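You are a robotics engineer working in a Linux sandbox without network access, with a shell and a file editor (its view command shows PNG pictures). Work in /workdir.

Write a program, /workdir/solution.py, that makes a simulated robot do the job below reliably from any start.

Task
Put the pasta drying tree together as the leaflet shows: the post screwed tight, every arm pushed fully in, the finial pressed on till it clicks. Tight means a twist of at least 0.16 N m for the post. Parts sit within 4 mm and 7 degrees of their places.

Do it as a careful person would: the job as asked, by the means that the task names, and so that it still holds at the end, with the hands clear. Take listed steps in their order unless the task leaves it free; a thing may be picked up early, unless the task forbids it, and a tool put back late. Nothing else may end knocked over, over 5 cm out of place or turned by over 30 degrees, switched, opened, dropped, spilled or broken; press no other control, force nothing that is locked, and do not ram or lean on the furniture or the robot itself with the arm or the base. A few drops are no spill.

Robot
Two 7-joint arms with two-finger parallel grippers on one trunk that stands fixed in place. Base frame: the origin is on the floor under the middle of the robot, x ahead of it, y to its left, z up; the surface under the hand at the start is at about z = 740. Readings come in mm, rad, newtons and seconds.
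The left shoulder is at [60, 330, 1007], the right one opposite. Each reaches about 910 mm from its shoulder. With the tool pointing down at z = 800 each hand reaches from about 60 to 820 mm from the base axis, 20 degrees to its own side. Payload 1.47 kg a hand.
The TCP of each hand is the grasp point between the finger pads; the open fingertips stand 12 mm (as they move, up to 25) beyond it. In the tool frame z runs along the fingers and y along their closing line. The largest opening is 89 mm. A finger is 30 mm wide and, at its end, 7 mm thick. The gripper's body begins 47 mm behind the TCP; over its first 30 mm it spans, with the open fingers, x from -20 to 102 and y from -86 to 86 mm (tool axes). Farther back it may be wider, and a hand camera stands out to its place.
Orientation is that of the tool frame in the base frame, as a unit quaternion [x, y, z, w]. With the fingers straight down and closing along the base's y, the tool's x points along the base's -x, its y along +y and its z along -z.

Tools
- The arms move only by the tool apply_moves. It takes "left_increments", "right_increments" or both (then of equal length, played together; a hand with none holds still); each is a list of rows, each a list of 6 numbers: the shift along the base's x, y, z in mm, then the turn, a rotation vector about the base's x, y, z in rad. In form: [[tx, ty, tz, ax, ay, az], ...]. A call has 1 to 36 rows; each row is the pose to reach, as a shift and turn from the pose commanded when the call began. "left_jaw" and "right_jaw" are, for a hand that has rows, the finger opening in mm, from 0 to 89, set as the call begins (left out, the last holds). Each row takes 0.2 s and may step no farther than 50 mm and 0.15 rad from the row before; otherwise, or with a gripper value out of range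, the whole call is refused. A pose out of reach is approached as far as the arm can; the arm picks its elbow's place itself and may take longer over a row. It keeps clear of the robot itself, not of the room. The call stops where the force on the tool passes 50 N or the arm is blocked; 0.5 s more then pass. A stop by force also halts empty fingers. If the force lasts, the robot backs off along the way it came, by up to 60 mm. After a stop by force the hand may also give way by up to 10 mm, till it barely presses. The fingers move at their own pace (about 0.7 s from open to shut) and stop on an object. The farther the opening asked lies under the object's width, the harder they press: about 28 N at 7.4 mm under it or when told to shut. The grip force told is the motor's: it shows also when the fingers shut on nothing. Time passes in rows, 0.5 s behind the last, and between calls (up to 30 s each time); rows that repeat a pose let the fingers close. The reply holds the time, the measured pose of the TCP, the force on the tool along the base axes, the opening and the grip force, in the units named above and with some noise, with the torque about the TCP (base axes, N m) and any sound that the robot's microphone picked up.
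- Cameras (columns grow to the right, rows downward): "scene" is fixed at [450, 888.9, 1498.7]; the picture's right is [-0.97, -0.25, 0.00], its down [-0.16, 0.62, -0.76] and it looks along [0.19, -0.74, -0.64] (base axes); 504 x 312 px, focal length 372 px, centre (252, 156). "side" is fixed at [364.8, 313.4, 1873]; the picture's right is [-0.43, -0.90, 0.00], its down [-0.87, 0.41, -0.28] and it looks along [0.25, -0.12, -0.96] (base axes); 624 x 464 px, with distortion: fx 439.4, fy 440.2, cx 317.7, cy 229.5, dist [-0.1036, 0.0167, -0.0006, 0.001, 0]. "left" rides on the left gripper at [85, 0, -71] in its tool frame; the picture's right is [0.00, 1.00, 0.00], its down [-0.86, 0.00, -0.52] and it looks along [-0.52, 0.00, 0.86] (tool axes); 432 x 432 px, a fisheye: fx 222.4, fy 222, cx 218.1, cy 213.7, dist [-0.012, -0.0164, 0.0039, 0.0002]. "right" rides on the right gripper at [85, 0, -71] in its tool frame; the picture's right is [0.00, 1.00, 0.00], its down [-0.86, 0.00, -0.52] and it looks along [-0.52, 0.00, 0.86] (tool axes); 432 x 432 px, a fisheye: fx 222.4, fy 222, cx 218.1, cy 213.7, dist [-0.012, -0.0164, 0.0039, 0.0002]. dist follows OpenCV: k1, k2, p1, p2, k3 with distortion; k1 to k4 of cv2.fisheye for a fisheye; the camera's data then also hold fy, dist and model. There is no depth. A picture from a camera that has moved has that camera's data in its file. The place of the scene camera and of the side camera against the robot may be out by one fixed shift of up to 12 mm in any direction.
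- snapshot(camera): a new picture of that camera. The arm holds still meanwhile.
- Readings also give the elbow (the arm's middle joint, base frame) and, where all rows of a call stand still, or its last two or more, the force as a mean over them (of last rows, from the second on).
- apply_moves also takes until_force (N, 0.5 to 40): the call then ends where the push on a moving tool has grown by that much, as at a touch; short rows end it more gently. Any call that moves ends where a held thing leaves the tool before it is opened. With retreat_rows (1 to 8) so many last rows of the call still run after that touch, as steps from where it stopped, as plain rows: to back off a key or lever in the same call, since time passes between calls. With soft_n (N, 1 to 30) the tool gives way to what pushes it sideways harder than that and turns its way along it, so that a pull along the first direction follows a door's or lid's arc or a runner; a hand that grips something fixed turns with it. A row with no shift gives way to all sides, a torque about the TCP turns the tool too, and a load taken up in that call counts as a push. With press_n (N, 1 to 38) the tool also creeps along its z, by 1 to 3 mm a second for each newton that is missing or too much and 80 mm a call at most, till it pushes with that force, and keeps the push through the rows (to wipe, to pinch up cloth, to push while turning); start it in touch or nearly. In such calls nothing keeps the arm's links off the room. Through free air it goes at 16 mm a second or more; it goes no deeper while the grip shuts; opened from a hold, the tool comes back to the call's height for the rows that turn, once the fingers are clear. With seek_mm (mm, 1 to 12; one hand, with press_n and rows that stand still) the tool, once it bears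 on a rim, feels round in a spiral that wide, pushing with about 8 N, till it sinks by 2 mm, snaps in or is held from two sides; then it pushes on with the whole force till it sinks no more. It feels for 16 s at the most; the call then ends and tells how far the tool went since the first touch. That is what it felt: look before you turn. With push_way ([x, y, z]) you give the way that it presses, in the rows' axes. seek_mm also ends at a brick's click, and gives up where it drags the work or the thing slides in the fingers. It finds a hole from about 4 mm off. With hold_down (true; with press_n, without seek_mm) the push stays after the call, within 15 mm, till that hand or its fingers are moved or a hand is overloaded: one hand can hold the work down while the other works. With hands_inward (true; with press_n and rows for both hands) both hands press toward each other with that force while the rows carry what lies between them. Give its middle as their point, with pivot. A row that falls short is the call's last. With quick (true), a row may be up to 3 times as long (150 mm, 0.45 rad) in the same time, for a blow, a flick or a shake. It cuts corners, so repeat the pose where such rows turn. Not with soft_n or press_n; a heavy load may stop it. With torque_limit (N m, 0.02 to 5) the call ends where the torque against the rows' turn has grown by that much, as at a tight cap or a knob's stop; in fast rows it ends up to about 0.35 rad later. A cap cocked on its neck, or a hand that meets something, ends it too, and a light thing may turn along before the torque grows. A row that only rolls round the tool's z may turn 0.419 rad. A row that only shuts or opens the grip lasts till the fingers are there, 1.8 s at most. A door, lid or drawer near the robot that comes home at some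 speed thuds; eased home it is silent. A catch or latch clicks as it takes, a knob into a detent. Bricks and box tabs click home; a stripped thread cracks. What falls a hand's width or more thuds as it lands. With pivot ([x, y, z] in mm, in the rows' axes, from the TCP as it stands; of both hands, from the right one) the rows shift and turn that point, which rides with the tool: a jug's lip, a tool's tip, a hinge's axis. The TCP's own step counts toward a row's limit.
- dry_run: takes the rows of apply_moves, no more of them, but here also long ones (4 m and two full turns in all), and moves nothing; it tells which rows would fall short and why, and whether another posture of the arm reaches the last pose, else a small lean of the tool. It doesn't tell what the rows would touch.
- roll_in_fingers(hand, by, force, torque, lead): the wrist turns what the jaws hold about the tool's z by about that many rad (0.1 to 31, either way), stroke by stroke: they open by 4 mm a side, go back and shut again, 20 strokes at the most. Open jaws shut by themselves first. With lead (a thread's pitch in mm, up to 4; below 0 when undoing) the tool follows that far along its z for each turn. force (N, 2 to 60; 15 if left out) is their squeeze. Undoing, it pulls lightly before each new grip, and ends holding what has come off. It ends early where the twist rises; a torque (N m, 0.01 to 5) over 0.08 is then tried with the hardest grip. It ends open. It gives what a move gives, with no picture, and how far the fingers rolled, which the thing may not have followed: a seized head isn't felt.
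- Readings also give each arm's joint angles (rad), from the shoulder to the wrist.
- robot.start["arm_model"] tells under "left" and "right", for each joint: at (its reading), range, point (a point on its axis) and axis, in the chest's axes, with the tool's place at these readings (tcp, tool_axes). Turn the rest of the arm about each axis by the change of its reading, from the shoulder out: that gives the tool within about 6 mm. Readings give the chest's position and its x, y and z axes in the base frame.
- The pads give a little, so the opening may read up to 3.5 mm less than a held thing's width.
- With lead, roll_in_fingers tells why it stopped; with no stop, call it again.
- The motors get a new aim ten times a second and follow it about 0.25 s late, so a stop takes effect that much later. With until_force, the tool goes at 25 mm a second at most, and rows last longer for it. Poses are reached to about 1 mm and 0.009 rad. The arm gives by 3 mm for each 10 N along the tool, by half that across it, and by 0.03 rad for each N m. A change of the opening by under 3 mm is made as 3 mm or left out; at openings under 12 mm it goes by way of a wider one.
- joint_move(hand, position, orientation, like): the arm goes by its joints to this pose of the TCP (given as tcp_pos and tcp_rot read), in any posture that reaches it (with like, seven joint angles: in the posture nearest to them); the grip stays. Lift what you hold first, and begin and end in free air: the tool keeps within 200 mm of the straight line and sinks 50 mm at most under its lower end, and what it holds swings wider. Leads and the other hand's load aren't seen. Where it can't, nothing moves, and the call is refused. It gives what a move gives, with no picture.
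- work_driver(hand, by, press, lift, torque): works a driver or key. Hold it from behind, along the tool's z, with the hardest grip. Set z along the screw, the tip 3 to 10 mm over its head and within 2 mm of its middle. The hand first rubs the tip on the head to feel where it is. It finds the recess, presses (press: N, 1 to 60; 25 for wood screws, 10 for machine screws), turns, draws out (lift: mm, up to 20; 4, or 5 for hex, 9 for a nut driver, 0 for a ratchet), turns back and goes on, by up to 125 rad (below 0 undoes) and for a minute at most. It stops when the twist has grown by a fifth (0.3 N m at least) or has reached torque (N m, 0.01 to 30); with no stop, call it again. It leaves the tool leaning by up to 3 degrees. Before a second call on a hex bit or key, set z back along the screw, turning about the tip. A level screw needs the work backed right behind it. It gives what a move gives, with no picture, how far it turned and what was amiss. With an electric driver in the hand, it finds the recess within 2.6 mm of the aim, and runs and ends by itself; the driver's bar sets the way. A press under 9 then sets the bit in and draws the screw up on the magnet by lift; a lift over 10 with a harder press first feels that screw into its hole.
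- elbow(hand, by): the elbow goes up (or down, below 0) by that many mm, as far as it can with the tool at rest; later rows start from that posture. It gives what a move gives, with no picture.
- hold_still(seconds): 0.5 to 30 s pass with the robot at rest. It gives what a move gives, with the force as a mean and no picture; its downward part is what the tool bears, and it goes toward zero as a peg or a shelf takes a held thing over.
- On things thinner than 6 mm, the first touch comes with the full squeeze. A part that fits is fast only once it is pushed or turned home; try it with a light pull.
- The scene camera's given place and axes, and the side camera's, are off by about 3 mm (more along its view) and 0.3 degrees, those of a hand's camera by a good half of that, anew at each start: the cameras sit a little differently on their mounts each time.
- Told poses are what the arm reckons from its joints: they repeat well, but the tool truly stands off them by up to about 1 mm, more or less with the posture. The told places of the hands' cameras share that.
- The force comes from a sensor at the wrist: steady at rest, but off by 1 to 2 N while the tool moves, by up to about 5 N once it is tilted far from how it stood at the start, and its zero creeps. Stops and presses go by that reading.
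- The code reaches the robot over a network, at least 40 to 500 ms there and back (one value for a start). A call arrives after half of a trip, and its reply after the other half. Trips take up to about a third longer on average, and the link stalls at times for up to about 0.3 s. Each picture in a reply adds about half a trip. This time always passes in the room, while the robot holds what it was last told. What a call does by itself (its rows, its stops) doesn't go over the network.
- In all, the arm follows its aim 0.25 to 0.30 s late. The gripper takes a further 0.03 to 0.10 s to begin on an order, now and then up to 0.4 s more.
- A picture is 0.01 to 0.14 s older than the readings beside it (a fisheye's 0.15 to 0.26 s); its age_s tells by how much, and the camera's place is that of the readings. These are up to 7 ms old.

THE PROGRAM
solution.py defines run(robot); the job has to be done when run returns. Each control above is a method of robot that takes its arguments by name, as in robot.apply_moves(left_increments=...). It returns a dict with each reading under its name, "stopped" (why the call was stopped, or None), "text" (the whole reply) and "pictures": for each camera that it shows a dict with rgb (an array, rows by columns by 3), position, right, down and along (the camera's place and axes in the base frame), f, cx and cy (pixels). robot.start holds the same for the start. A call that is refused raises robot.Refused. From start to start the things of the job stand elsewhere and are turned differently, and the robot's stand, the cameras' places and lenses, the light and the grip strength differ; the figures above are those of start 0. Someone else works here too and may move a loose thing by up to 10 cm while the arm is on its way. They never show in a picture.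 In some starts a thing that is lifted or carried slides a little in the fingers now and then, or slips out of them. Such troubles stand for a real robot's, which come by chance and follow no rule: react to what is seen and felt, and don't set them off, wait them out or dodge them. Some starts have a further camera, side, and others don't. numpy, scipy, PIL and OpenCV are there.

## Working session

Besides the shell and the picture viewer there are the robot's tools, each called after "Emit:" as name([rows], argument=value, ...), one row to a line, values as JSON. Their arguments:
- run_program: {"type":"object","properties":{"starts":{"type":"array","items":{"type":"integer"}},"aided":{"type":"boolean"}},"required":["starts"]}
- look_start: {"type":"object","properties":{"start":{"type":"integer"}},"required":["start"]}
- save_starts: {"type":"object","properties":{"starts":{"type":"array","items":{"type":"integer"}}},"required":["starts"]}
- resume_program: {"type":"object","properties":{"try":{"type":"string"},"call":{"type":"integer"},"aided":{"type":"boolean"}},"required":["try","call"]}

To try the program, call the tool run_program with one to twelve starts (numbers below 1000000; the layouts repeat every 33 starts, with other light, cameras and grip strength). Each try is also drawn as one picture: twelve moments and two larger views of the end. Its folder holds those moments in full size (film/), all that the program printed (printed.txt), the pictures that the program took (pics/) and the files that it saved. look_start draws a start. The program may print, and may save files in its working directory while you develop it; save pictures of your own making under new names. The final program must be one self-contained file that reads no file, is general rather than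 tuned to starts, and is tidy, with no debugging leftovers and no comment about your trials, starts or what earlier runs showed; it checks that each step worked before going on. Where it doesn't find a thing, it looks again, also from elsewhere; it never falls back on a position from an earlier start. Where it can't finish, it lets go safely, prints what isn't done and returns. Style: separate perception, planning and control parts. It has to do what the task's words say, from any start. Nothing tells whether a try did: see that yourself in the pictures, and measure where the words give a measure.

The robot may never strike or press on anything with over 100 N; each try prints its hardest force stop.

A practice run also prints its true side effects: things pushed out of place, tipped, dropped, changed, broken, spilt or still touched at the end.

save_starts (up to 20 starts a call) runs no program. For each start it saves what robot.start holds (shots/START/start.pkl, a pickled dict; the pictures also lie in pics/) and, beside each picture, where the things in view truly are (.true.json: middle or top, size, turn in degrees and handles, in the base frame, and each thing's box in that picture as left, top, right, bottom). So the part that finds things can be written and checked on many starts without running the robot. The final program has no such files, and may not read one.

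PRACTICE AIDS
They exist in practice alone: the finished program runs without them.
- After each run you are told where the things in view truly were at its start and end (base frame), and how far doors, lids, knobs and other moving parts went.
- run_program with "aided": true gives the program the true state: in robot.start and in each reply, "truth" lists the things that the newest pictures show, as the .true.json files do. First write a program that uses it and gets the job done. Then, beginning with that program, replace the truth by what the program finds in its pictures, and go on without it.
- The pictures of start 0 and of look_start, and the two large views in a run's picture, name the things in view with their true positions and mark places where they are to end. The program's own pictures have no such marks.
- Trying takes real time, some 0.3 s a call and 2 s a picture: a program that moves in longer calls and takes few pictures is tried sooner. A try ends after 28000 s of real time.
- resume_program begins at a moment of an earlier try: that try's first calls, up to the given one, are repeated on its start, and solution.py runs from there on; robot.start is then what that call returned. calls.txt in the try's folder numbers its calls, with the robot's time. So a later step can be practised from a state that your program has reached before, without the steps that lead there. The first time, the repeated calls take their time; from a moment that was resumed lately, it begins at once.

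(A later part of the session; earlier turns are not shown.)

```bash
                         for score, pose in find_parts(bare, shape, spots, *way, len(lost)) if score > 1.15]
                for _, rank, pose in sorted(found, key=lambda item: -item[0]):
                    if lost and self.is_vacant(shape, pose):
                        part = lost.pop()
                        part.astray = rank > 0
                        self.note(part, pose)
        return all(part.pose is not None for part in world.kit)

    def is_vacant(self, shape, pose):
        middle = pose.point(shape.length / 2)
        ball = np.append(middle, min(shape.radius, 12))
        return all(solid.gap(ball) > -4 and (other.shape is not shape or length((other.middle - middle)[:2]) > 15)
                   for other in self.world.parts("loose", "fitted") for solid in other.solids(0))

    def note(self, part, pose):
        world = self.world
        part.pose = pose
        if part is world.base:
            world.place_tree(pose.foot)
        elif part.shape is DOWEL and not part.astray:
            world.slots = [slot for slot in world.slots
                           if length(slot.point(DOWEL.length / 2) - part.middle) > 20] + [pose]

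    def find_near(self, view, part, radius):
        """Measure a loose part at or around its last place; tells whether it was found."""
        views, shape = self.apart([view], part), part.shape
        ways = [part.pose] + ([part.pose.reversed(shape.length)] if shape is not DOWEL and not part.pose.upright else [])
        pose, share = max((fit_resting(views, shape, pose) for pose in ways), key=lambda fit: fit[1])
        if share < 0.7:
            spots = part.middle[:2] + grid((-radius, radius + 1), (-radius, radius + 1), 5.0).reshape(-1, 2)
            found = find_parts(views, shape, spots, part.middle[2], not part.pose.upright)
            if not found or found[0][0] < 1.1:
                return False
            pose = found[0][1]
            if shape is DOWEL and pose.axis @ part.pose.axis < 0:
                pose = pose.reversed(shape.length)
        self.note(part, pose)
        return True

    def follow(self, hand, part, view=None):
        """Measure a loose part from close by, and see whether others in view have been moved."""
        view = view or self.hand_view(hand)
        if not self.find_near(view, part, 20):
            raise Setback(f"the {part.shape.name} is not where it was")
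        for other in self.world.parts("loose"):
            if other is not part and other.shape is not DOWEL and length(other.middle - view.position) < 420:
                points = other.pose.point(np.linspace(0.2, 0.8, 5) * other.shape.length)
                colour, seen = self.apart([view], other)[0].read(other.shape.colour, view.project(points))
                if seen.sum() > 2 and colour[seen].mean() < 0.5:
                    self.find_near(view, other, 120)

    def measure_held(self, hand, view, slide=2.0, pitch=0.01):
        """Measure how a part sits between the pads, given how far it may have slid and pitched."""
        part, (x, y, z) = hand.part, hand.rotation.T
        axis = hand.held_pose.axis
        ways = freedom([slide * axis, 0.4 * y, (0.3 if part.shape is DOWEL else slide) * np.cross(axis, y)],
                       [pitch * y, 0.005 * x, 0.005 * z])
        pose, share = fit_part(self.apart([view], part), part.shape, hand.held_pose, ways, hand.position)
        if share < 0.5:
            raise Setback(f"the {part.shape.name} is not seen as it should sit in the fingers")
        hand.in_hand = pose.seen_from(hand.rotation, hand.position)

    def measure_head(self, view, ways):
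        """Measure where the fitted head stands."""
        head = self.world.head
        pose, share = fit_part(self.apart([view], head), HEAD, head.pose, freedom(ways))
        if share < 0.5:
            raise Setback("the head is not where it was")
        self.world.place_tree(pose.foot)

    def measure_holes(self, view):
        """Find which way the holes of the bare head face; tells whether that was clear."""
        heading, margin = find_hole_pattern(self.apart([view], self.world.head)[0], self.world.head.pose)
        if margin > 0.4:
            self.world.turn_head(heading)
        return margin > 0.4

    def measure_hole(self, view, hole):
        """Measure which way a hole faces."""
        world = self.world
        heading, _, share = fit_hole(self.apart([view], world.head)[0], world.head.pose, hole,
                                     world.hole_heading + HOLE_ANGLES[hole])
        if share < 0.5:
            if not world.fitted_arms():
                world.turn_head(None)
            raise Setback("the next hole is not where it should be")
        world.turn_head(heading - HOLE_ANGLES[hole])

    def measure_arms(self, views):
        """Find which way the fitted arms point."""
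        heading, scores = find_arm_pattern(views, self.world)
        if scores.mean() > 0.3:
            self.world.turn_head(heading)

    def protrusion(self, view, arm):
        """How far a fitted arm stands out more than it should, or None if it is not seen."""
        across = np.cross(UP, arm.pose.axis)
        drooping = Pose(arm.pose.foot, unit(arm.pose.axis - ARM_DROOP * UP))
        pose, share = fit_part(self.apart([view], arm), DOWEL, drooping,
                               freedom([8 * arm.pose.axis, 0.5 * across], [0.04 * UP]), arm.pose.foot)
        return (pose.foot - arm.pose.foot) @ arm.pose.axis if share > 0.4 else None


'''
open(f,'w').write(s)
f='src/a_model.py'; s=open(f).read()
s=s.replace("REST_HEIGHT =","ARM_DROOP = 0.033                                   # of a fitted arm, by the play in its hole\nREST_HEIGHT =",1)
s=s.replace('''def unit(vector):''','''class Setback(Exception):
    """A step did not work out; it may be tried again."""


def unit(vector):''',1)
open(f,'w').write(s)
E
cat > src/d_control.py <<'E'
# =============================================================================
# Control
# =============================================================================

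class Hand:
    """Moves one arm, and keeps track of what its gripper holds."""

    def __init__(self, robot, side, readings):
        self.robot, self.side, self.readings = robot, side, readings
        self.arm = Arm(robot.start, side)
        self.other = None
        self.mount_error = np.zeros(3)
        self.width = None           # of what the jaws are shut on
        self.part = None            # that it carries
        self.in_hand = None         # that part's pose in the tool frame
        self.way_out = []           # tool poses that lead back to free air, the nearest last
        self.stays = False          # whether it has to stay put while the other hand works
        self.clicked = False
        rotation = pointing(0.0, CAMERA_TILT)
        position = np.array([390, 0.88 * self.arm.shoulder[1], TABLE + 510]) - rotation @ CAMERA_IN_TOOL
        self.lookout = self.arm.postures(rotation[None], position[None])[0][0, 0]

    def reading(self, name):
        return np.array(self.readings[f"{self.side}_{name}"], float)

    position = property(lambda self: self.reading("tcp_pos"))
    rotation = property(lambda self: Rotation.from_quat(self.reading("tcp_rot")).as_matrix())
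    joints = property(lambda self: self.reading("joint angles"))
    opening = property(lambda self: float(np.clip(self.reading("gripper_width"), 0, 89)))
    force = property(lambda self: self.reading("contact_force"))
    torque = property(lambda self: self.reading("ft_torque"))
    parked = property(lambda self: np.abs(self.joints - self.lookout).max() < 0.25)
    held_pose = property(lambda self: self.in_hand.moved(self.rotation, self.position))

    def tool_balls(self):
        balls = hand_balls(self.opening)
        return np.vstack([balls, part_balls(self.part.shape, self.in_hand)]) if self.part else balls

    def balls(self, joints=None):
        return self.arm.balls((self.joints if joints is None else joints)[None], self.tool_balls())[0]

    def call(self, control, **arguments):
        try:
            reply = getattr(self.robot, control)(**arguments)
        except self.robot.Refused as refusal:
            raise Setback(f"the {self.side} arm refused: {refusal}") from refusal
        self.readings.update(reply)
        self.clicked |= any(sound in str(reply.get("heard")) for sound in ("snap", "click"))
        if self.part and self.opening < self.width - 4.5:
            part, self.part = self.part, None
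            part.lose()
            raise Setback(f"the {part.shape.name} slipped out of the fingers")
        return reply

    def picture(self):
        return self.call("snapshot", camera=self.side)["pictures"][self.side]

    def run(self, rows, jaw=None, **options):
        arguments = {f"{self.side}_increments": np.asarray(rows, float).tolist(), **options}
        if jaw is not None:
            arguments[f"{self.side}_jaw"] = float(jaw)
        return self.call("apply_moves", **arguments)

    def move(self, rotation, position, pace=0.7):
        """Go straight to a pose, starting and ending gently."""
        step = np.append(position - self.position, turn_vector(rotation @ self.rotation.T))
        count = int(np.clip(np.ceil(1.5 * max(length(step[:3]) / 48, length(step[3:]) / 0.145) / pace), 1, 35))
        share = np.append(np.arange(1, count + 1) / count, 1)
        reply = self.run(np.outer(share ** 2 * (3 - 2 * share), step))
        if reply["stopped"] or length(position - self.position) > 12:
            raise Setback(f"the {self.side} hand was held up ({reply['stopped'] or 'out of reach'})")

    def advance(self, rotation, position):
        """Move, and remember the way back."""
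        self.way_out.append((self.rotation, self.position))
        self.move(rotation, position)

    def settle(self, rotation, position, point=np.zeros(3)):
        """Go to a pose, closely enough for this point of the tool."""
        for _ in range(3):
            if length(position - self.position + (rotation - self.rotation) @ point) < 0.4:
                break
            self.move(rotation, position)

    def shift(self, vector):
        self.run([np.append(vector, np.zeros(3))])

    def feel(self, vector, force, last=0.0):
        """Move until a touch, slowly over the last stretch; tells whether it touched."""
        distance = length(vector)
        brisk = max(distance - last, 0)
        stops = np.append(np.linspace(0, brisk, min(int(np.ceil(brisk / 5)), 24) + 1)[1:],
                          np.linspace(brisk, distance, min(int(np.ceil(distance - brisk)), 11) + 1)[1:])
        rows = np.outer(np.append(stops, distance), np.append(unit(vector), np.zeros(3)))
        return bool(self.run(rows, until_force=force)["stopped"])

    def press(self, way, force, **options):
        return self.run(np.zeros((5, 6)), press_n=force, push_way=list(map(float, way)), **options)

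    def roll(self, angle, step=0.4, **options):
        """Turn about the vertical through the TCP, with the tool pointing straight down."""
        count = int(np.clip(np.ceil(abs(angle) / step), 1, 35))
        rows = np.outer(np.append(np.arange(1, count + 1), count) * angle / count, np.append(np.zeros(3), UP))
        return self.run(rows, **options) if abs(angle) > 0.005 else None

    def roll_room(self, direction):
        """How far the wrist can still roll counterclockwise (1) or clockwise (-1), seen from above."""
        wrist = self.joints[6]
        room = wrist - self.arm.low[6] if direction * self.arm.roll_sign > 0 else self.arm.high[6] - wrist
        return max(room - 0.12, 0.0)

    def set_jaw(self, opening):
        for _ in range(3):
            if abs(self.opening - opening) >= 4:
                self.run(np.zeros((1, 6)), opening)

    def grip(self, width, name):
        """Shut the jaws on a thing this wide."""
        self.width = width
        self.run(np.zeros((1, 6)), 0)
        for _ in range(3):
            if self.opening > width + 1.5:
                self.run(np.zeros((1, 6)))
        if not width - 4 < self.opening < width + 2.5:
            raise Setback(f"the {self.side} hand did not get hold of the {name}")

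    def release(self):
        width, self.width, self.part = self.width, None, None
        if width is not None:
            self.set_jaw(min(max(width, self.opening) + 18, 89))

    def withdraw(self):
        """Let go of anything that it does not carry, and go back to free air the way it came."""
        self.stays = False
        if not self.part:
            self.release()
        while self.way_out:
            self.move(*self.way_out.pop())

    def go_by_joints(self, joints):
        rotation, position = (value[0] for value in self.arm.forward(joints[None])[:2])
        reply = self.call("joint_move", hand=self.side, position=position.tolist(), like=joints.tolist(),
                          orientation=Rotation.from_matrix(rotation).as_quat().tolist())
        if reply["stopped"]:
            raise Setback(f"the {self.side} arm was held up ({reply['stopped']})")


E
cat > src/e_task.py <<'E'
# =============================================================================
# The job
# =============================================================================

TIGHT, TIGHTENING = 0.22, 0.27      # N m: the least twist to accept, and the twist to go for
VIEWPOINTS = np.array([(600, 430, 1150), (600, -430, 1150), (650, 120, 1230), (650, -120, 1230),
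                       (330, 60, 1230), (330, 500, 1100), (330, -500, 1100)], float)
NO_DISCS = np.array([(0.0, 0.0, 0.0)])


class Job:
    """The leaflet's steps in their order: post, head, arms from low to high, finial."""

    def __init__(self, robot):
        readings = dict(robot.start)
        self.robot, self.world = robot, World()
        self.hands = left, right = [Hand(robot, side, readings) for side in SIDES]
        left.other, right.other = right, left
        self.eyes = Eyes(robot, self.hands, self.world)
        self.planner = Planner(self.world)
        self.room_known = self.tight = False
        self.to_turn = 0.0          # what the post still has to be turned, at the most
        self.station = None

    # ---- the order of work --------------------------------------------------

    def steps_left(self):
        world = self.world
        steps = [("the post is not on the base", self.stand_post, world.post.state == "fitted"),
                 ("the post is not screwed tight", self.screw_post, self.tight),
                 ("the head is not on the post", self.fit_head, world.head.state == "fitted"),
                 (f"only {len(world.fitted_arms())} of {len(world.arms)} arms are in", self.fit_arm,
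                  len(world.fitted_arms()) == len(world.arms)),
                 ("the finial is not pressed on", self.fit_finial, world.finial.state == "fitted")]
        return [(lack, step) for lack, step, done in steps if not done]

    def work(self):
        in_a_row = in_all = 0
        while self.steps_left() and in_a_row < 8 and in_all < 30:
            try:
                if in_a_row or not self.room_known:
                    self.take_stock(put_down=in_a_row % 2 == 0)
                self.steps_left()[0][1]()
                in_a_row = 0
            except Setback as setback:
                print(f"Setback: {setback}.")
                in_a_row, in_all = in_a_row + 1, in_all + 1

    def finish(self):
        """Leave nothing in the hands, take them away, and say how far the job got."""
        for action, _, hand in itertools.product((self.put_down, self.park), range(2), self.hands):
            try:
                action(hand)
            except Setback as setback:
                print(f"While clearing up: {setback}.")
        lacks = [lack for lack, _ in self.steps_left()]
        print("Not done: " + "; ".join(lacks) + "." if lacks else "The tree is put together.")

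    # ---- getting about and looking ------------------------------------------

    def travel(self, hand, joints):
        hand.withdraw()
        if not hand.other.stays and joints is not hand.lookout:
            self.park(hand.other)
        route = self.planner.travel(hand, joints)
        if route is None:
            raise Setback(f"the {hand.side} arm has no clear way")
        for posture in route:
            hand.go_by_joints(posture)

    def park(self, hand):
        hand.withdraw()
        if not hand.parked:
            self.travel(hand, hand.lookout)

    def go_to(self, hand, path, what):
        """Bring a hand to where a path begins."""
        if path is None:
            raise Setback(f"the {hand.side} hand has no way to {what}")
        self.travel(hand, path.first)

    def take_stock(self, put_down):
        """Take both hands back and see where everything is, from more places if need be."""
        self.station = None
        for hand in self.hands:
            hand.withdraw()
        for hand in sorted(self.hands, key=lambda hand: self.planner.travel(hand, hand.lookout) is None):
            self.park(hand)
        if self.room_known:
            views = [self.eyes.hand_view(hand) for hand in self.hands]
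        else:
            views, self.room_known = self.eyes.learn_room(), True
        self.eyes.confirm(views)
        if not any(self.eyes.search(views) for views in itertools.chain([views], self.further_views())):
            for part in self.world.kit:
                part.astray |= part.pose is None
        if self.world.fitted_arms() and self.world.base.pose is not None:
            self.eyes.measure_arms(views)
        for hand in self.hands if put_down else ():
            self.put_down(hand)

    def further_views(self):
        for camera in ("scene", "side"):
            if camera in self.robot.start["pictures"]:
                yield [self.eyes.fixed_view(camera)]
        for spot in VIEWPOINTS:
            hand = min(self.hands, key=lambda hand: length(hand.arm.shoulder - spot))
            if path := self.planner.way_to_view(hand, spot):
                self.travel(hand, path.first)
                yield [self.eyes.hand_view(hand)]

    @staticmethod
    def require(*parts):
        for part in parts:
            if part.pose is None:
                raise Setback(f"the {part.shape.name} cannot be found")

    # ---- handling parts -----------------------------------------------------

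    def close_on(self, grasp, drag=None):
        """Come down on a loose part, measuring it on the way, and shut the jaws on it."""
        hand, part, hold, path = grasp.hand, grasp.part, grasp.hold, grasp.path
        self.planner.tries[hand, part, hold] += 1
        self.travel(hand, path.first)
        hand.set_jaw(hold.opening)
        for place in (STAGE, HOVER)[length(path.positions[HOVER] - hand.position) < 35:]:
            if place == HOVER:
                hand.advance(path.rotation, path.positions[HOVER])
            self.eyes.follow(hand, part)
            path = self.planner.way_to_take(hand, part, hold, drag, only=path.index)
            if path is None or length(turn_vector(path.rotation @ hand.rotation.T)) > 0.4:
                raise Setback(f"the {part.shape.name} has to be taken in another way")
        hand.settle(path.rotation, path.positions[HOVER])
        hand.way_out.append((hand.rotation, hand.position))
        if hand.feel(path.positions[GOAL] - hand.position, 5):
            raise Setback(f"the fingers touched something on their way to the {part.shape.name}")
        hand.settle(path.rotation, path.positions[GOAL])
        hand.grip(hold.width, part.shape.name)

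    def take(self, grasp):
        hand, part = grasp.hand, grasp.part
        self.close_on(grasp)
        hand.in_hand = tip_first(part.shape, grasp.hold.centred(part.pose.seen_from(hand.rotation, hand.position)))
        hand.part, part.state, part.astray = part, "held", False
        hand.way_out[1:] = [(hand.rotation, hand.position + 18 * UP)]
        hand.withdraw()

    def leave(self, hand, pose, state, path):
        """Open the jaws and go away from a part that has been put in its place."""
        hand.part.pose, hand.part.state = pose, state
        hand.way_out = [(hand.rotation, hand.position + path.positions[-1] - path.positions[GOAL])]
        hand.release()
        hand.withdraw()

    def put_down(self, hand, places=None):
        """Put what the hand carries in a free place."""
        if not hand.part:
            return
        part = hand.part
        places = places or itertools.islice(self.planner.resting_places(part, self.hands, self.tree_disc()), 25)
        pose, path = self.planner.way_to_rest(hand, part.shape, hand.in_hand, places) or (None, None)
        self.go_to(hand, path, f"a free place for the {part.shape.name}")
        hand.advance(path.rotation, path.positions[HOVER])
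        hand.feel(path.positions[GOAL] - 6 * UP - hand.position, 3, last=11)
        self.leave(hand, pose, "loose", path)

    def tree_disc(self):
        base = self.world.base.pose
        return NO_DISCS if base is None else np.array([at_height(base.foot, BASE.radius + 70)])

    def shift(self, part, keep_clear):
        """Move a loose part out of these discs (x, y, radius), to where it can be taken for fitting."""
        planner = self.planner
        places = list(itertools.islice(planner.resting_places(part, self.hands, keep_clear), 12))

        def onward(hand, in_hand):
            return (planner.way_to_rest(hand, part.shape, in_hand, places) or (None, None))[1]

        grasp = planner.grasp(part, "shift", [hand for hand in self.hands if not hand.part], onward)
        if grasp is None:
            raise Setback(f"the {part.shape.name} is out of reach")
        self.take(grasp)
        self.put_down(grasp.hand, places)

    def fetch(self, part, onward):
        """Get a part into a hand, held so that onward(hand, in_hand) finds a way; returns the hand."""
        self.require(part)
        for hand in self.hands:
            if hand.part is part and onward(hand, hand.in_hand):
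                return hand
            self.put_down(hand)
        grasp = self.planner.grasp(part, "fit", self.hands, onward)
        if grasp is None:
            self.shift(part, self.tree_disc())
            grasp = self.planner.grasp(part, "fit", self.hands, onward)
        if grasp is None:
            raise Setback(f"the {part.shape.name} cannot be brought to its place")
        self.take(grasp)
        return grasp.hand

    @staticmethod
    def push_in(hand, seat, depth, force):
        """Slide the held part along its axis into a seat this deep; returns how far short it stops."""
        rotation, position = tool_pose(hand.in_hand, seat, hand.rotation[:, 1])
        hand.settle(rotation, position + (depth + 4) * seat.axis, hand.in_hand.foot)
        if depth < 12:
            hand.feel(-(depth + 7) * seat.axis, force, last=depth + 7)
        elif not hand.feel(-9 * seat.axis, force, last=9):
            hand.feel(-(depth - 1) * seat.axis, force, last=8)
        return (hand.held_pose.foot - seat.foot) @ seat.axis

    def stack(self, part, height, depth):
        """Lower a part over a pin this long on the tree's axis; returns the hand and its path."""
        world, eyes = self.world, self.eyes

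        def way(hand, in_hand):
            return self.planner.way_to_set(hand, part.shape, in_hand, Pose(world.on_axis(height), UP), depth)

        self.require(world.base)
        hand = self.fetch(part, way)
        path = way(hand, hand.in_hand)
        self.go_to(hand, path, "the top of the tree")
        eyes.follow(hand, world.base)
        hand.way_out = [(hand.rotation, hand.position)]
        for _ in range(3):
            above = Pose(world.on_axis(height + depth + 28), UP)
            hand.move(*tool_pose(hand.in_hand, above, hand.rotation[:, 1]))
            view = eyes.hand_view(hand)
            eyes.measure_held(hand, view)
            if part is world.finial:
                eyes.measure_head(view, [3 * X, 3 * Y])
            else:
                eyes.follow(hand, world.base, view)
            if self.push_in(hand, Pose(world.on_axis(height), UP), depth, 4) < depth / 2:
                return hand, path
            if part is not world.finial:
                hand.press(-UP, 8, seek_mm=6)
                if hand.held_pose.foot[2] - height < depth / 2:
                    world.place_tree(hand.held_pose.foot)
                    return hand, path
            hand.shift(8 * UP)
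        raise Setback(f"the {part.shape.name} does not go onto its pin")

    # ---- the base and the post ----------------------------------------------

    def place_base(self):
        """Slide the base by its stud to where both hands reach over it."""
        world = self.world
        for _ in range(5):
            self.require(world.base)
            site, blockers, usable = plan_site(world, np.array([hand.arm.shoulder for hand in self.hands]))
            drag = site - world.base.pose.foot
            if not usable:
                raise Setback("there is no place for the base that both hands reach")
            if length(drag) < 1:
                return
            for hand in self.hands:
                self.put_down(hand)
            if blockers:
                track = np.linspace(world.base.pose.foot, site, 8)
                self.shift(blockers[0], np.array([at_height(spot, BASE.radius + 50) for spot in track]))
                continue
            grasp = self.planner.grasp(world.base, "shift", self.hands, drag=drag)
            if grasp is None:
                raise Setback("the base is out of reach")
            hand = grasp.hand
            self.close_on(grasp, drag)
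            start, drag = hand.position, site - world.base.pose.foot
            try:
                hand.move(hand.rotation, start + drag, pace=0.3)
            finally:
                moved = hand.position - start
                hand.way_out = [(rotation, position + moved) for rotation, position in hand.way_out[:1]]
                world.place_tree(world.base.pose.foot + moved)
            hand.withdraw()
            self.eyes.follow(hand, world.base)
        raise Setback("the base does not come to a good place")

    def stand_post(self):
        world = self.world
        self.place_base()
        hand, path = self.stack(world.post, BASE_TOP + THREAD_LENGTH, STUD_LENGTH - THREAD_LENGTH)
        self.leave(hand, Pose(world.on_axis(BASE_TOP + THREAD_LENGTH), UP), "fitted", path)
        self.to_turn = 2 * np.pi * (THREAD_TURNS + 0.3)

    def screw_post(self):
        """Run the post down its thread, then tighten it while the other hand holds the base down."""
        world = self.world
        self.require(world.base)
        ways = {hand: self.planner.way_from_above(hand, SHOULDER + 10, ALL_ROUND) for hand in self.hands}
        hand = min(ways, key=lambda hand: ways[hand].cost if ways[hand] else np.inf)
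        self.go_to(hand, ways[hand], "the top of the post")
        hand.set_jaw(62)
        self.eyes.follow(hand, world.base)
        rotation = pointing(heading_of(hand.rotation[:, 0]), 0.0)
        hand.settle(rotation, world.on_axis(hand.position[2]))
        hand.way_out = [(hand.rotation, hand.position)]
        try:
            if hand.feel(world.on_axis(SHOULDER + 10) - hand.position, 5):
                raise Setback("the fingers touched something on their way to the post")
            hand.settle(rotation, world.on_axis(SHOULDER + 10))
            self.run_down(hand)
            world.place_tree(hand.position)
            self.tighten(hand)
        finally:
            hand.way_out = [(hand.rotation, at_height(hand.position, ways[hand].positions[STAGE, 2]))]
        hand.withdraw()
        self.check_post_height(hand)
        self.tight = True

    def grip_post(self, hand):
        try:
            hand.grip(2 * POST.radius, "post")
        except Setback:
            if hand.opening < 15:
                self.world.post.lose()
            raise

    def run_down(self, hand):
        """Turn the post in long strokes. The base is free and turns along once the post is down."""
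        while self.to_turn > 0:
            hand.roll(hand.roll_room(1))
            self.grip_post(hand)
            hand.shift(-UP)
            stroke = hand.roll_room(-1)
            if hand.roll(-stroke)["stopped"]:
                raise Setback("the post does not turn")
            self.to_turn -= stroke
            hand.release()

    def tighten(self, hand):
        helper = hand.other
        away = heading_of(hand.position - helper.arm.shoulder)
        hand.roll(np.clip((away + 0.3 - heading_of(hand.rotation[:, 0])) % (2 * np.pi), 0.9, hand.roll_room(1)))
        hand.stays = True
        path = self.planner.way_to_brace(helper)
        helper.set_jaw(0)
        self.go_to(helper, path, "the rim of the base")
        helper.advance(path.rotation, path.positions[HOVER])
        if not helper.feel(path.positions[GOAL] - 8 * UP - helper.position, 3, last=10):
            raise Setback("the base is not felt under the fingers")
        helper.press(-UP, 15, hold_down=True)
        for _ in range(9):
            self.grip_post(hand)
            slack, start = hand.torque[2], hand.rotation
            hand.roll(-0.8, step=0.04, torque_limit=TIGHTENING)
            twist = abs(hand.torque[2] - slack)
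            hand.release()
            if twist >= TIGHT:
                print(f"The post is tight, at {twist:.2f} N m.")
                helper.withdraw()
                return
            hand.roll(turn_vector(start @ hand.rotation.T)[2])
        self.to_turn = 2 * np.pi * THREAD_TURNS
        raise Setback("the post does not get tight")

    def check_post_height(self, hand):
        """Touch the top of the tenon: a post that is tight but not down has taken its thread askew."""
        hand.set_jaw(0)
        hand.way_out = [(hand.rotation, hand.position)]
        top = SHOULDER + TENON_LENGTH + fingertip(0)
        touched = hand.feel((top - 4 - hand.position[2]) * UP, 3, last=10)
        proud = hand.position[2] - top
        hand.withdraw()
        if not touched or proud > THREAD_LENGTH / 2:
            self.to_turn = 2 * np.pi * THREAD_TURNS
            raise Setback("the post is not down on the base")

    # ---- the head, the arms and the finial ----------------------------------

    def fit_head(self):
        world = self.world
        hand, path = self.stack(world.head, SHOULDER, TENON_LENGTH)
        if abs(hand.held_pose.foot[2] - SHOULDER) > 3:
            hand.press(-UP, 12)
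        if hand.held_pose.foot[2] - SHOULDER > 4:
            raise Setback("the head does not go all the way down")
        self.leave(hand, Pose(world.on_axis(SHOULDER), UP), "fitted", path)

    def fit_arm(self):
        """Fit one arm to the lowest empty hole, while the other hand holds the head and turns it."""
        world, planner = self.world, self.planner
        self.require(world.base)
        holes = sorted(set(range(len(world.arms))) - {arm.hole for arm in world.fitted_arms()})
        hand = self.fetch_arm(holes)
        station = self.station
        if not station.holder.stays:
            self.come_over_head(station)
        path = planner.way_to_hole(hand, hand.in_hand, holes[0], station.heading, station.holder.balls())
        self.go_to(hand, path, "the next hole")
        if world.hole_heading is None:
            self.find_holes(hand, station)
        self.turn_head(station, wrap(station.heading - world.hole_heading - HOLE_ANGLES[holes[0]]))
        self.insert_arm(hand, holes[0])

    def fetch_arm(self, holes):
        """Get an arm into a hand and settle which hand holds the head; returns the hand with the arm."""
        world, planner = self.world, self.planner
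        for hand in self.hands:
            if hand.part:
                self.station = planner.station(hand, hand.in_hand, holes)
                if self.station:
                    return hand
                self.put_down(hand)
        arms = [arm for arm in world.parts("loose") if arm.shape is DOWEL]
        if not arms:
            raise Setback("no further arm can be found")
        if self.station:
            hand, station = self.station.holder.other, self.station
            grasp = self.best_arm(arms, hand, lambda hand, in_hand: planner.way_to_hole(
                hand, in_hand, holes[0], station.heading, station.holder.balls()))
            if grasp:
                self.take(grasp)
                return hand
            station.holder.withdraw()
            self.station = None
        grasps = [grasp for hand in self.hands if (grasp := self.best_arm(arms, hand))]
        for grasp in sorted(grasps, key=lambda grasp: grasp.cost):
            if planner.station(grasp.hand, tip_first(DOWEL, grasp.hold.in_hand()), holes):
                self.take(grasp)
                break
        else:
            self.shift(arms[0], self.tree_disc())
        return self.fetch_arm(holes)

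    def best_arm(self, arms, hand, onward=None):
        grasps = [self.planner.grasp(arm, "fit", [hand], onward) for arm in arms]
        return min(filter(None, grasps), key=lambda grasp: grasp.cost, default=None)

    def come_over_head(self, station):
        """Bring the holder's open jaws down around the top of the head."""
        holder, path = station.holder, station.holder_path
        self.travel(holder, path.first)
        holder.set_jaw(62)
        view = self.eyes.hand_view(holder)
        self.eyes.follow(holder, self.world.base, view)
        self.eyes.measure_head(view, [3 * X, 3 * Y])
        holder.settle(path.rotation, self.world.on_axis(holder.position[2]))
        holder.way_out = [(holder.rotation, holder.position)]
        if holder.feel(self.world.on_axis(HOLDER_HEIGHT) - holder.position, 4):
            raise Setback("the fingers touched something on their way to the head")
        holder.stays = True

    def find_holes(self, hand, station):
        """Look at the bare head from the side, turning it if its holes do not show well."""
        rotation, position = hand.rotation, hand.position
        hand.advance(rotation, position - 110 * level(station.heading) + 25 * UP)
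        for _ in range(4):
            view = self.eyes.hand_view(hand)
            self.eyes.measure_head(view, [2 * level(station.heading + np.pi / 2)])
            if self.eyes.measure_holes(view):
                return hand.withdraw()
            self.turn_head(station, 1.2)
        raise Setback("the holes in the head cannot be made out")

    def turn_head(self, station, angle):
        """Turn the head on its tenon. The holder ends as it began, and presses the tree onto the table."""
        world, holder = self.world, station.holder
        rotation = station.holder_path.rotation
        holder.release()
        self.eyes.measure_head(self.eyes.hand_view(holder), [2 * X, 2 * Y])
        holder.settle(rotation, world.on_axis(HOLDER_HEIGHT))
        way_out, holder.way_out = holder.way_out, []
        try:
            run_up = np.sign(angle) * min(abs(angle), holder.roll_room(-np.sign(angle)))
            holder.roll(-run_up)
            holder.grip(2 * HEAD.radius, "head")
            start = holder.rotation
            holder.roll(angle, step=0.2)
            if world.hole_heading is not None:
                world.turn_head(world.hole_heading + heading_of(holder.rotation[:, 0]) - heading_of(start[:, 0]))
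            if abs(angle - run_up) > 0.05:
                holder.release()
                holder.roll(run_up - angle)
                holder.grip(2 * HEAD.radius, "head")
        finally:
            holder.way_out = [(holder.rotation, at_height(holder.position, way_out[0][1][2]))]
        holder.shift(-2.5 * UP)

    def insert_arm(self, hand, hole):
        world, eyes, arm = self.world, self.eyes, hand.part

        def seat():
            return world.arm_pose(hole, world.hole_heading + HOLE_ANGLES[hole])

        def stand_off(gap):
            return tool_pose(hand.in_hand, seat().shifted((HOLE_DEPTH + gap) * seat().axis), hand.rotation[:, 1])

        hand.advance(*stand_off(45))
        slide, pitch = 2.0, 0.01
        for _ in range(4):
            hand.move(*stand_off(18), pace=0.4)
            view = eyes.hand_view(hand)
            eyes.measure_head(view, [2 * np.cross(UP, seat().axis)])
            eyes.measure_held(hand, view, slide, pitch)
            eyes.measure_hole(view, hole)
            short = self.push_in(hand, seat(), HOLE_DEPTH, 5)
            if 3 < short < HOLE_DEPTH - 6:
                hand.press(-seat().axis, 7)
                short = (hand.held_pose.foot - seat().foot) @ seat().axis
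            if short < 3:
                break
            if short > HOLE_DEPTH - 4:
                hand.in_hand = hand.in_hand.shifted((HOLE_DEPTH - short) * hand.in_hand.axis)
                slide, pitch = 0.3, 0.05
        else:
            raise Setback("the arm does not go into its hole")
        arm.state, arm.hole, arm.pose = "fitted", hole, seat()
        self.let_go_of_arm(hand, arm)

    def let_go_of_arm(self, hand, arm):
        """Open the jaws and look at the arm from above; push it again if it stands out."""
        outward = arm.pose.axis
        for _ in range(3):
            rotation, position = hand.rotation, hand.position
            lifted = position + 35 * way_back(rotation)
            hand.way_out = [(rotation, lifted + 100 * outward), (rotation, lifted)]
            hand.release()
            hand.withdraw()
            protrusion = self.eyes.protrusion(self.eyes.hand_view(hand), arm)
            if protrusion is None:
                arm.lose()
                raise Setback("the arm did not stay in its hole")
            if protrusion < 3:
                print(f"Arm {arm.hole + 1} is in.")
                return
            hand.advance(rotation, lifted)
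            hand.advance(rotation, position)
            hand.grip(2 * DOWEL.radius, "arm")
            hand.feel(-(protrusion + 3) * outward, 7, last=8)
        raise Setback("the arm does not go fully in")

    def fit_finial(self):
        world = self.world
        for hand in self.hands:
            hand.withdraw()
            hand.clicked = False
        self.station = None
        hand, path = self.stack(world.finial, HEAD_TOP, PEG_LENGTH)
        for force in (10, 14, 18, 24):
            if not hand.clicked:
                hand.press(-UP, force)
        if not hand.clicked:
            raise Setback("the finial does not click")
        self.leave(hand, Pose(world.on_axis(HEAD_TOP), UP), "fitted", path)
        print("The finial has clicked.")


def run(robot):
    job = Job(robot)
    try:
        job.work()
    finally:
        job.finish()
E
cat > build.sh <<'E'
#!/bin/sh
# ./build.sh -> clean solution.py ; ./build.sh dev -> with logging hooks
cd /workdir; cat src/[a-e]_*.py > solution.py
[ "$1" = dev ] && printf '\n\nexec(compile(open("/workdir/dev/hooks.py").read(), "hooks.py", "exec"))\n' >> solution.py
python3 -m py_compile solution.py && wc -l solution.py
E
chmod +x build.sh; cp solution.py exp/last_experiment.py; ./build.sh; python3 -m pyflakes solution.py 2>&1 | head
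```

```text
2114 solution.py
python3.13: No module named pyflakes
```

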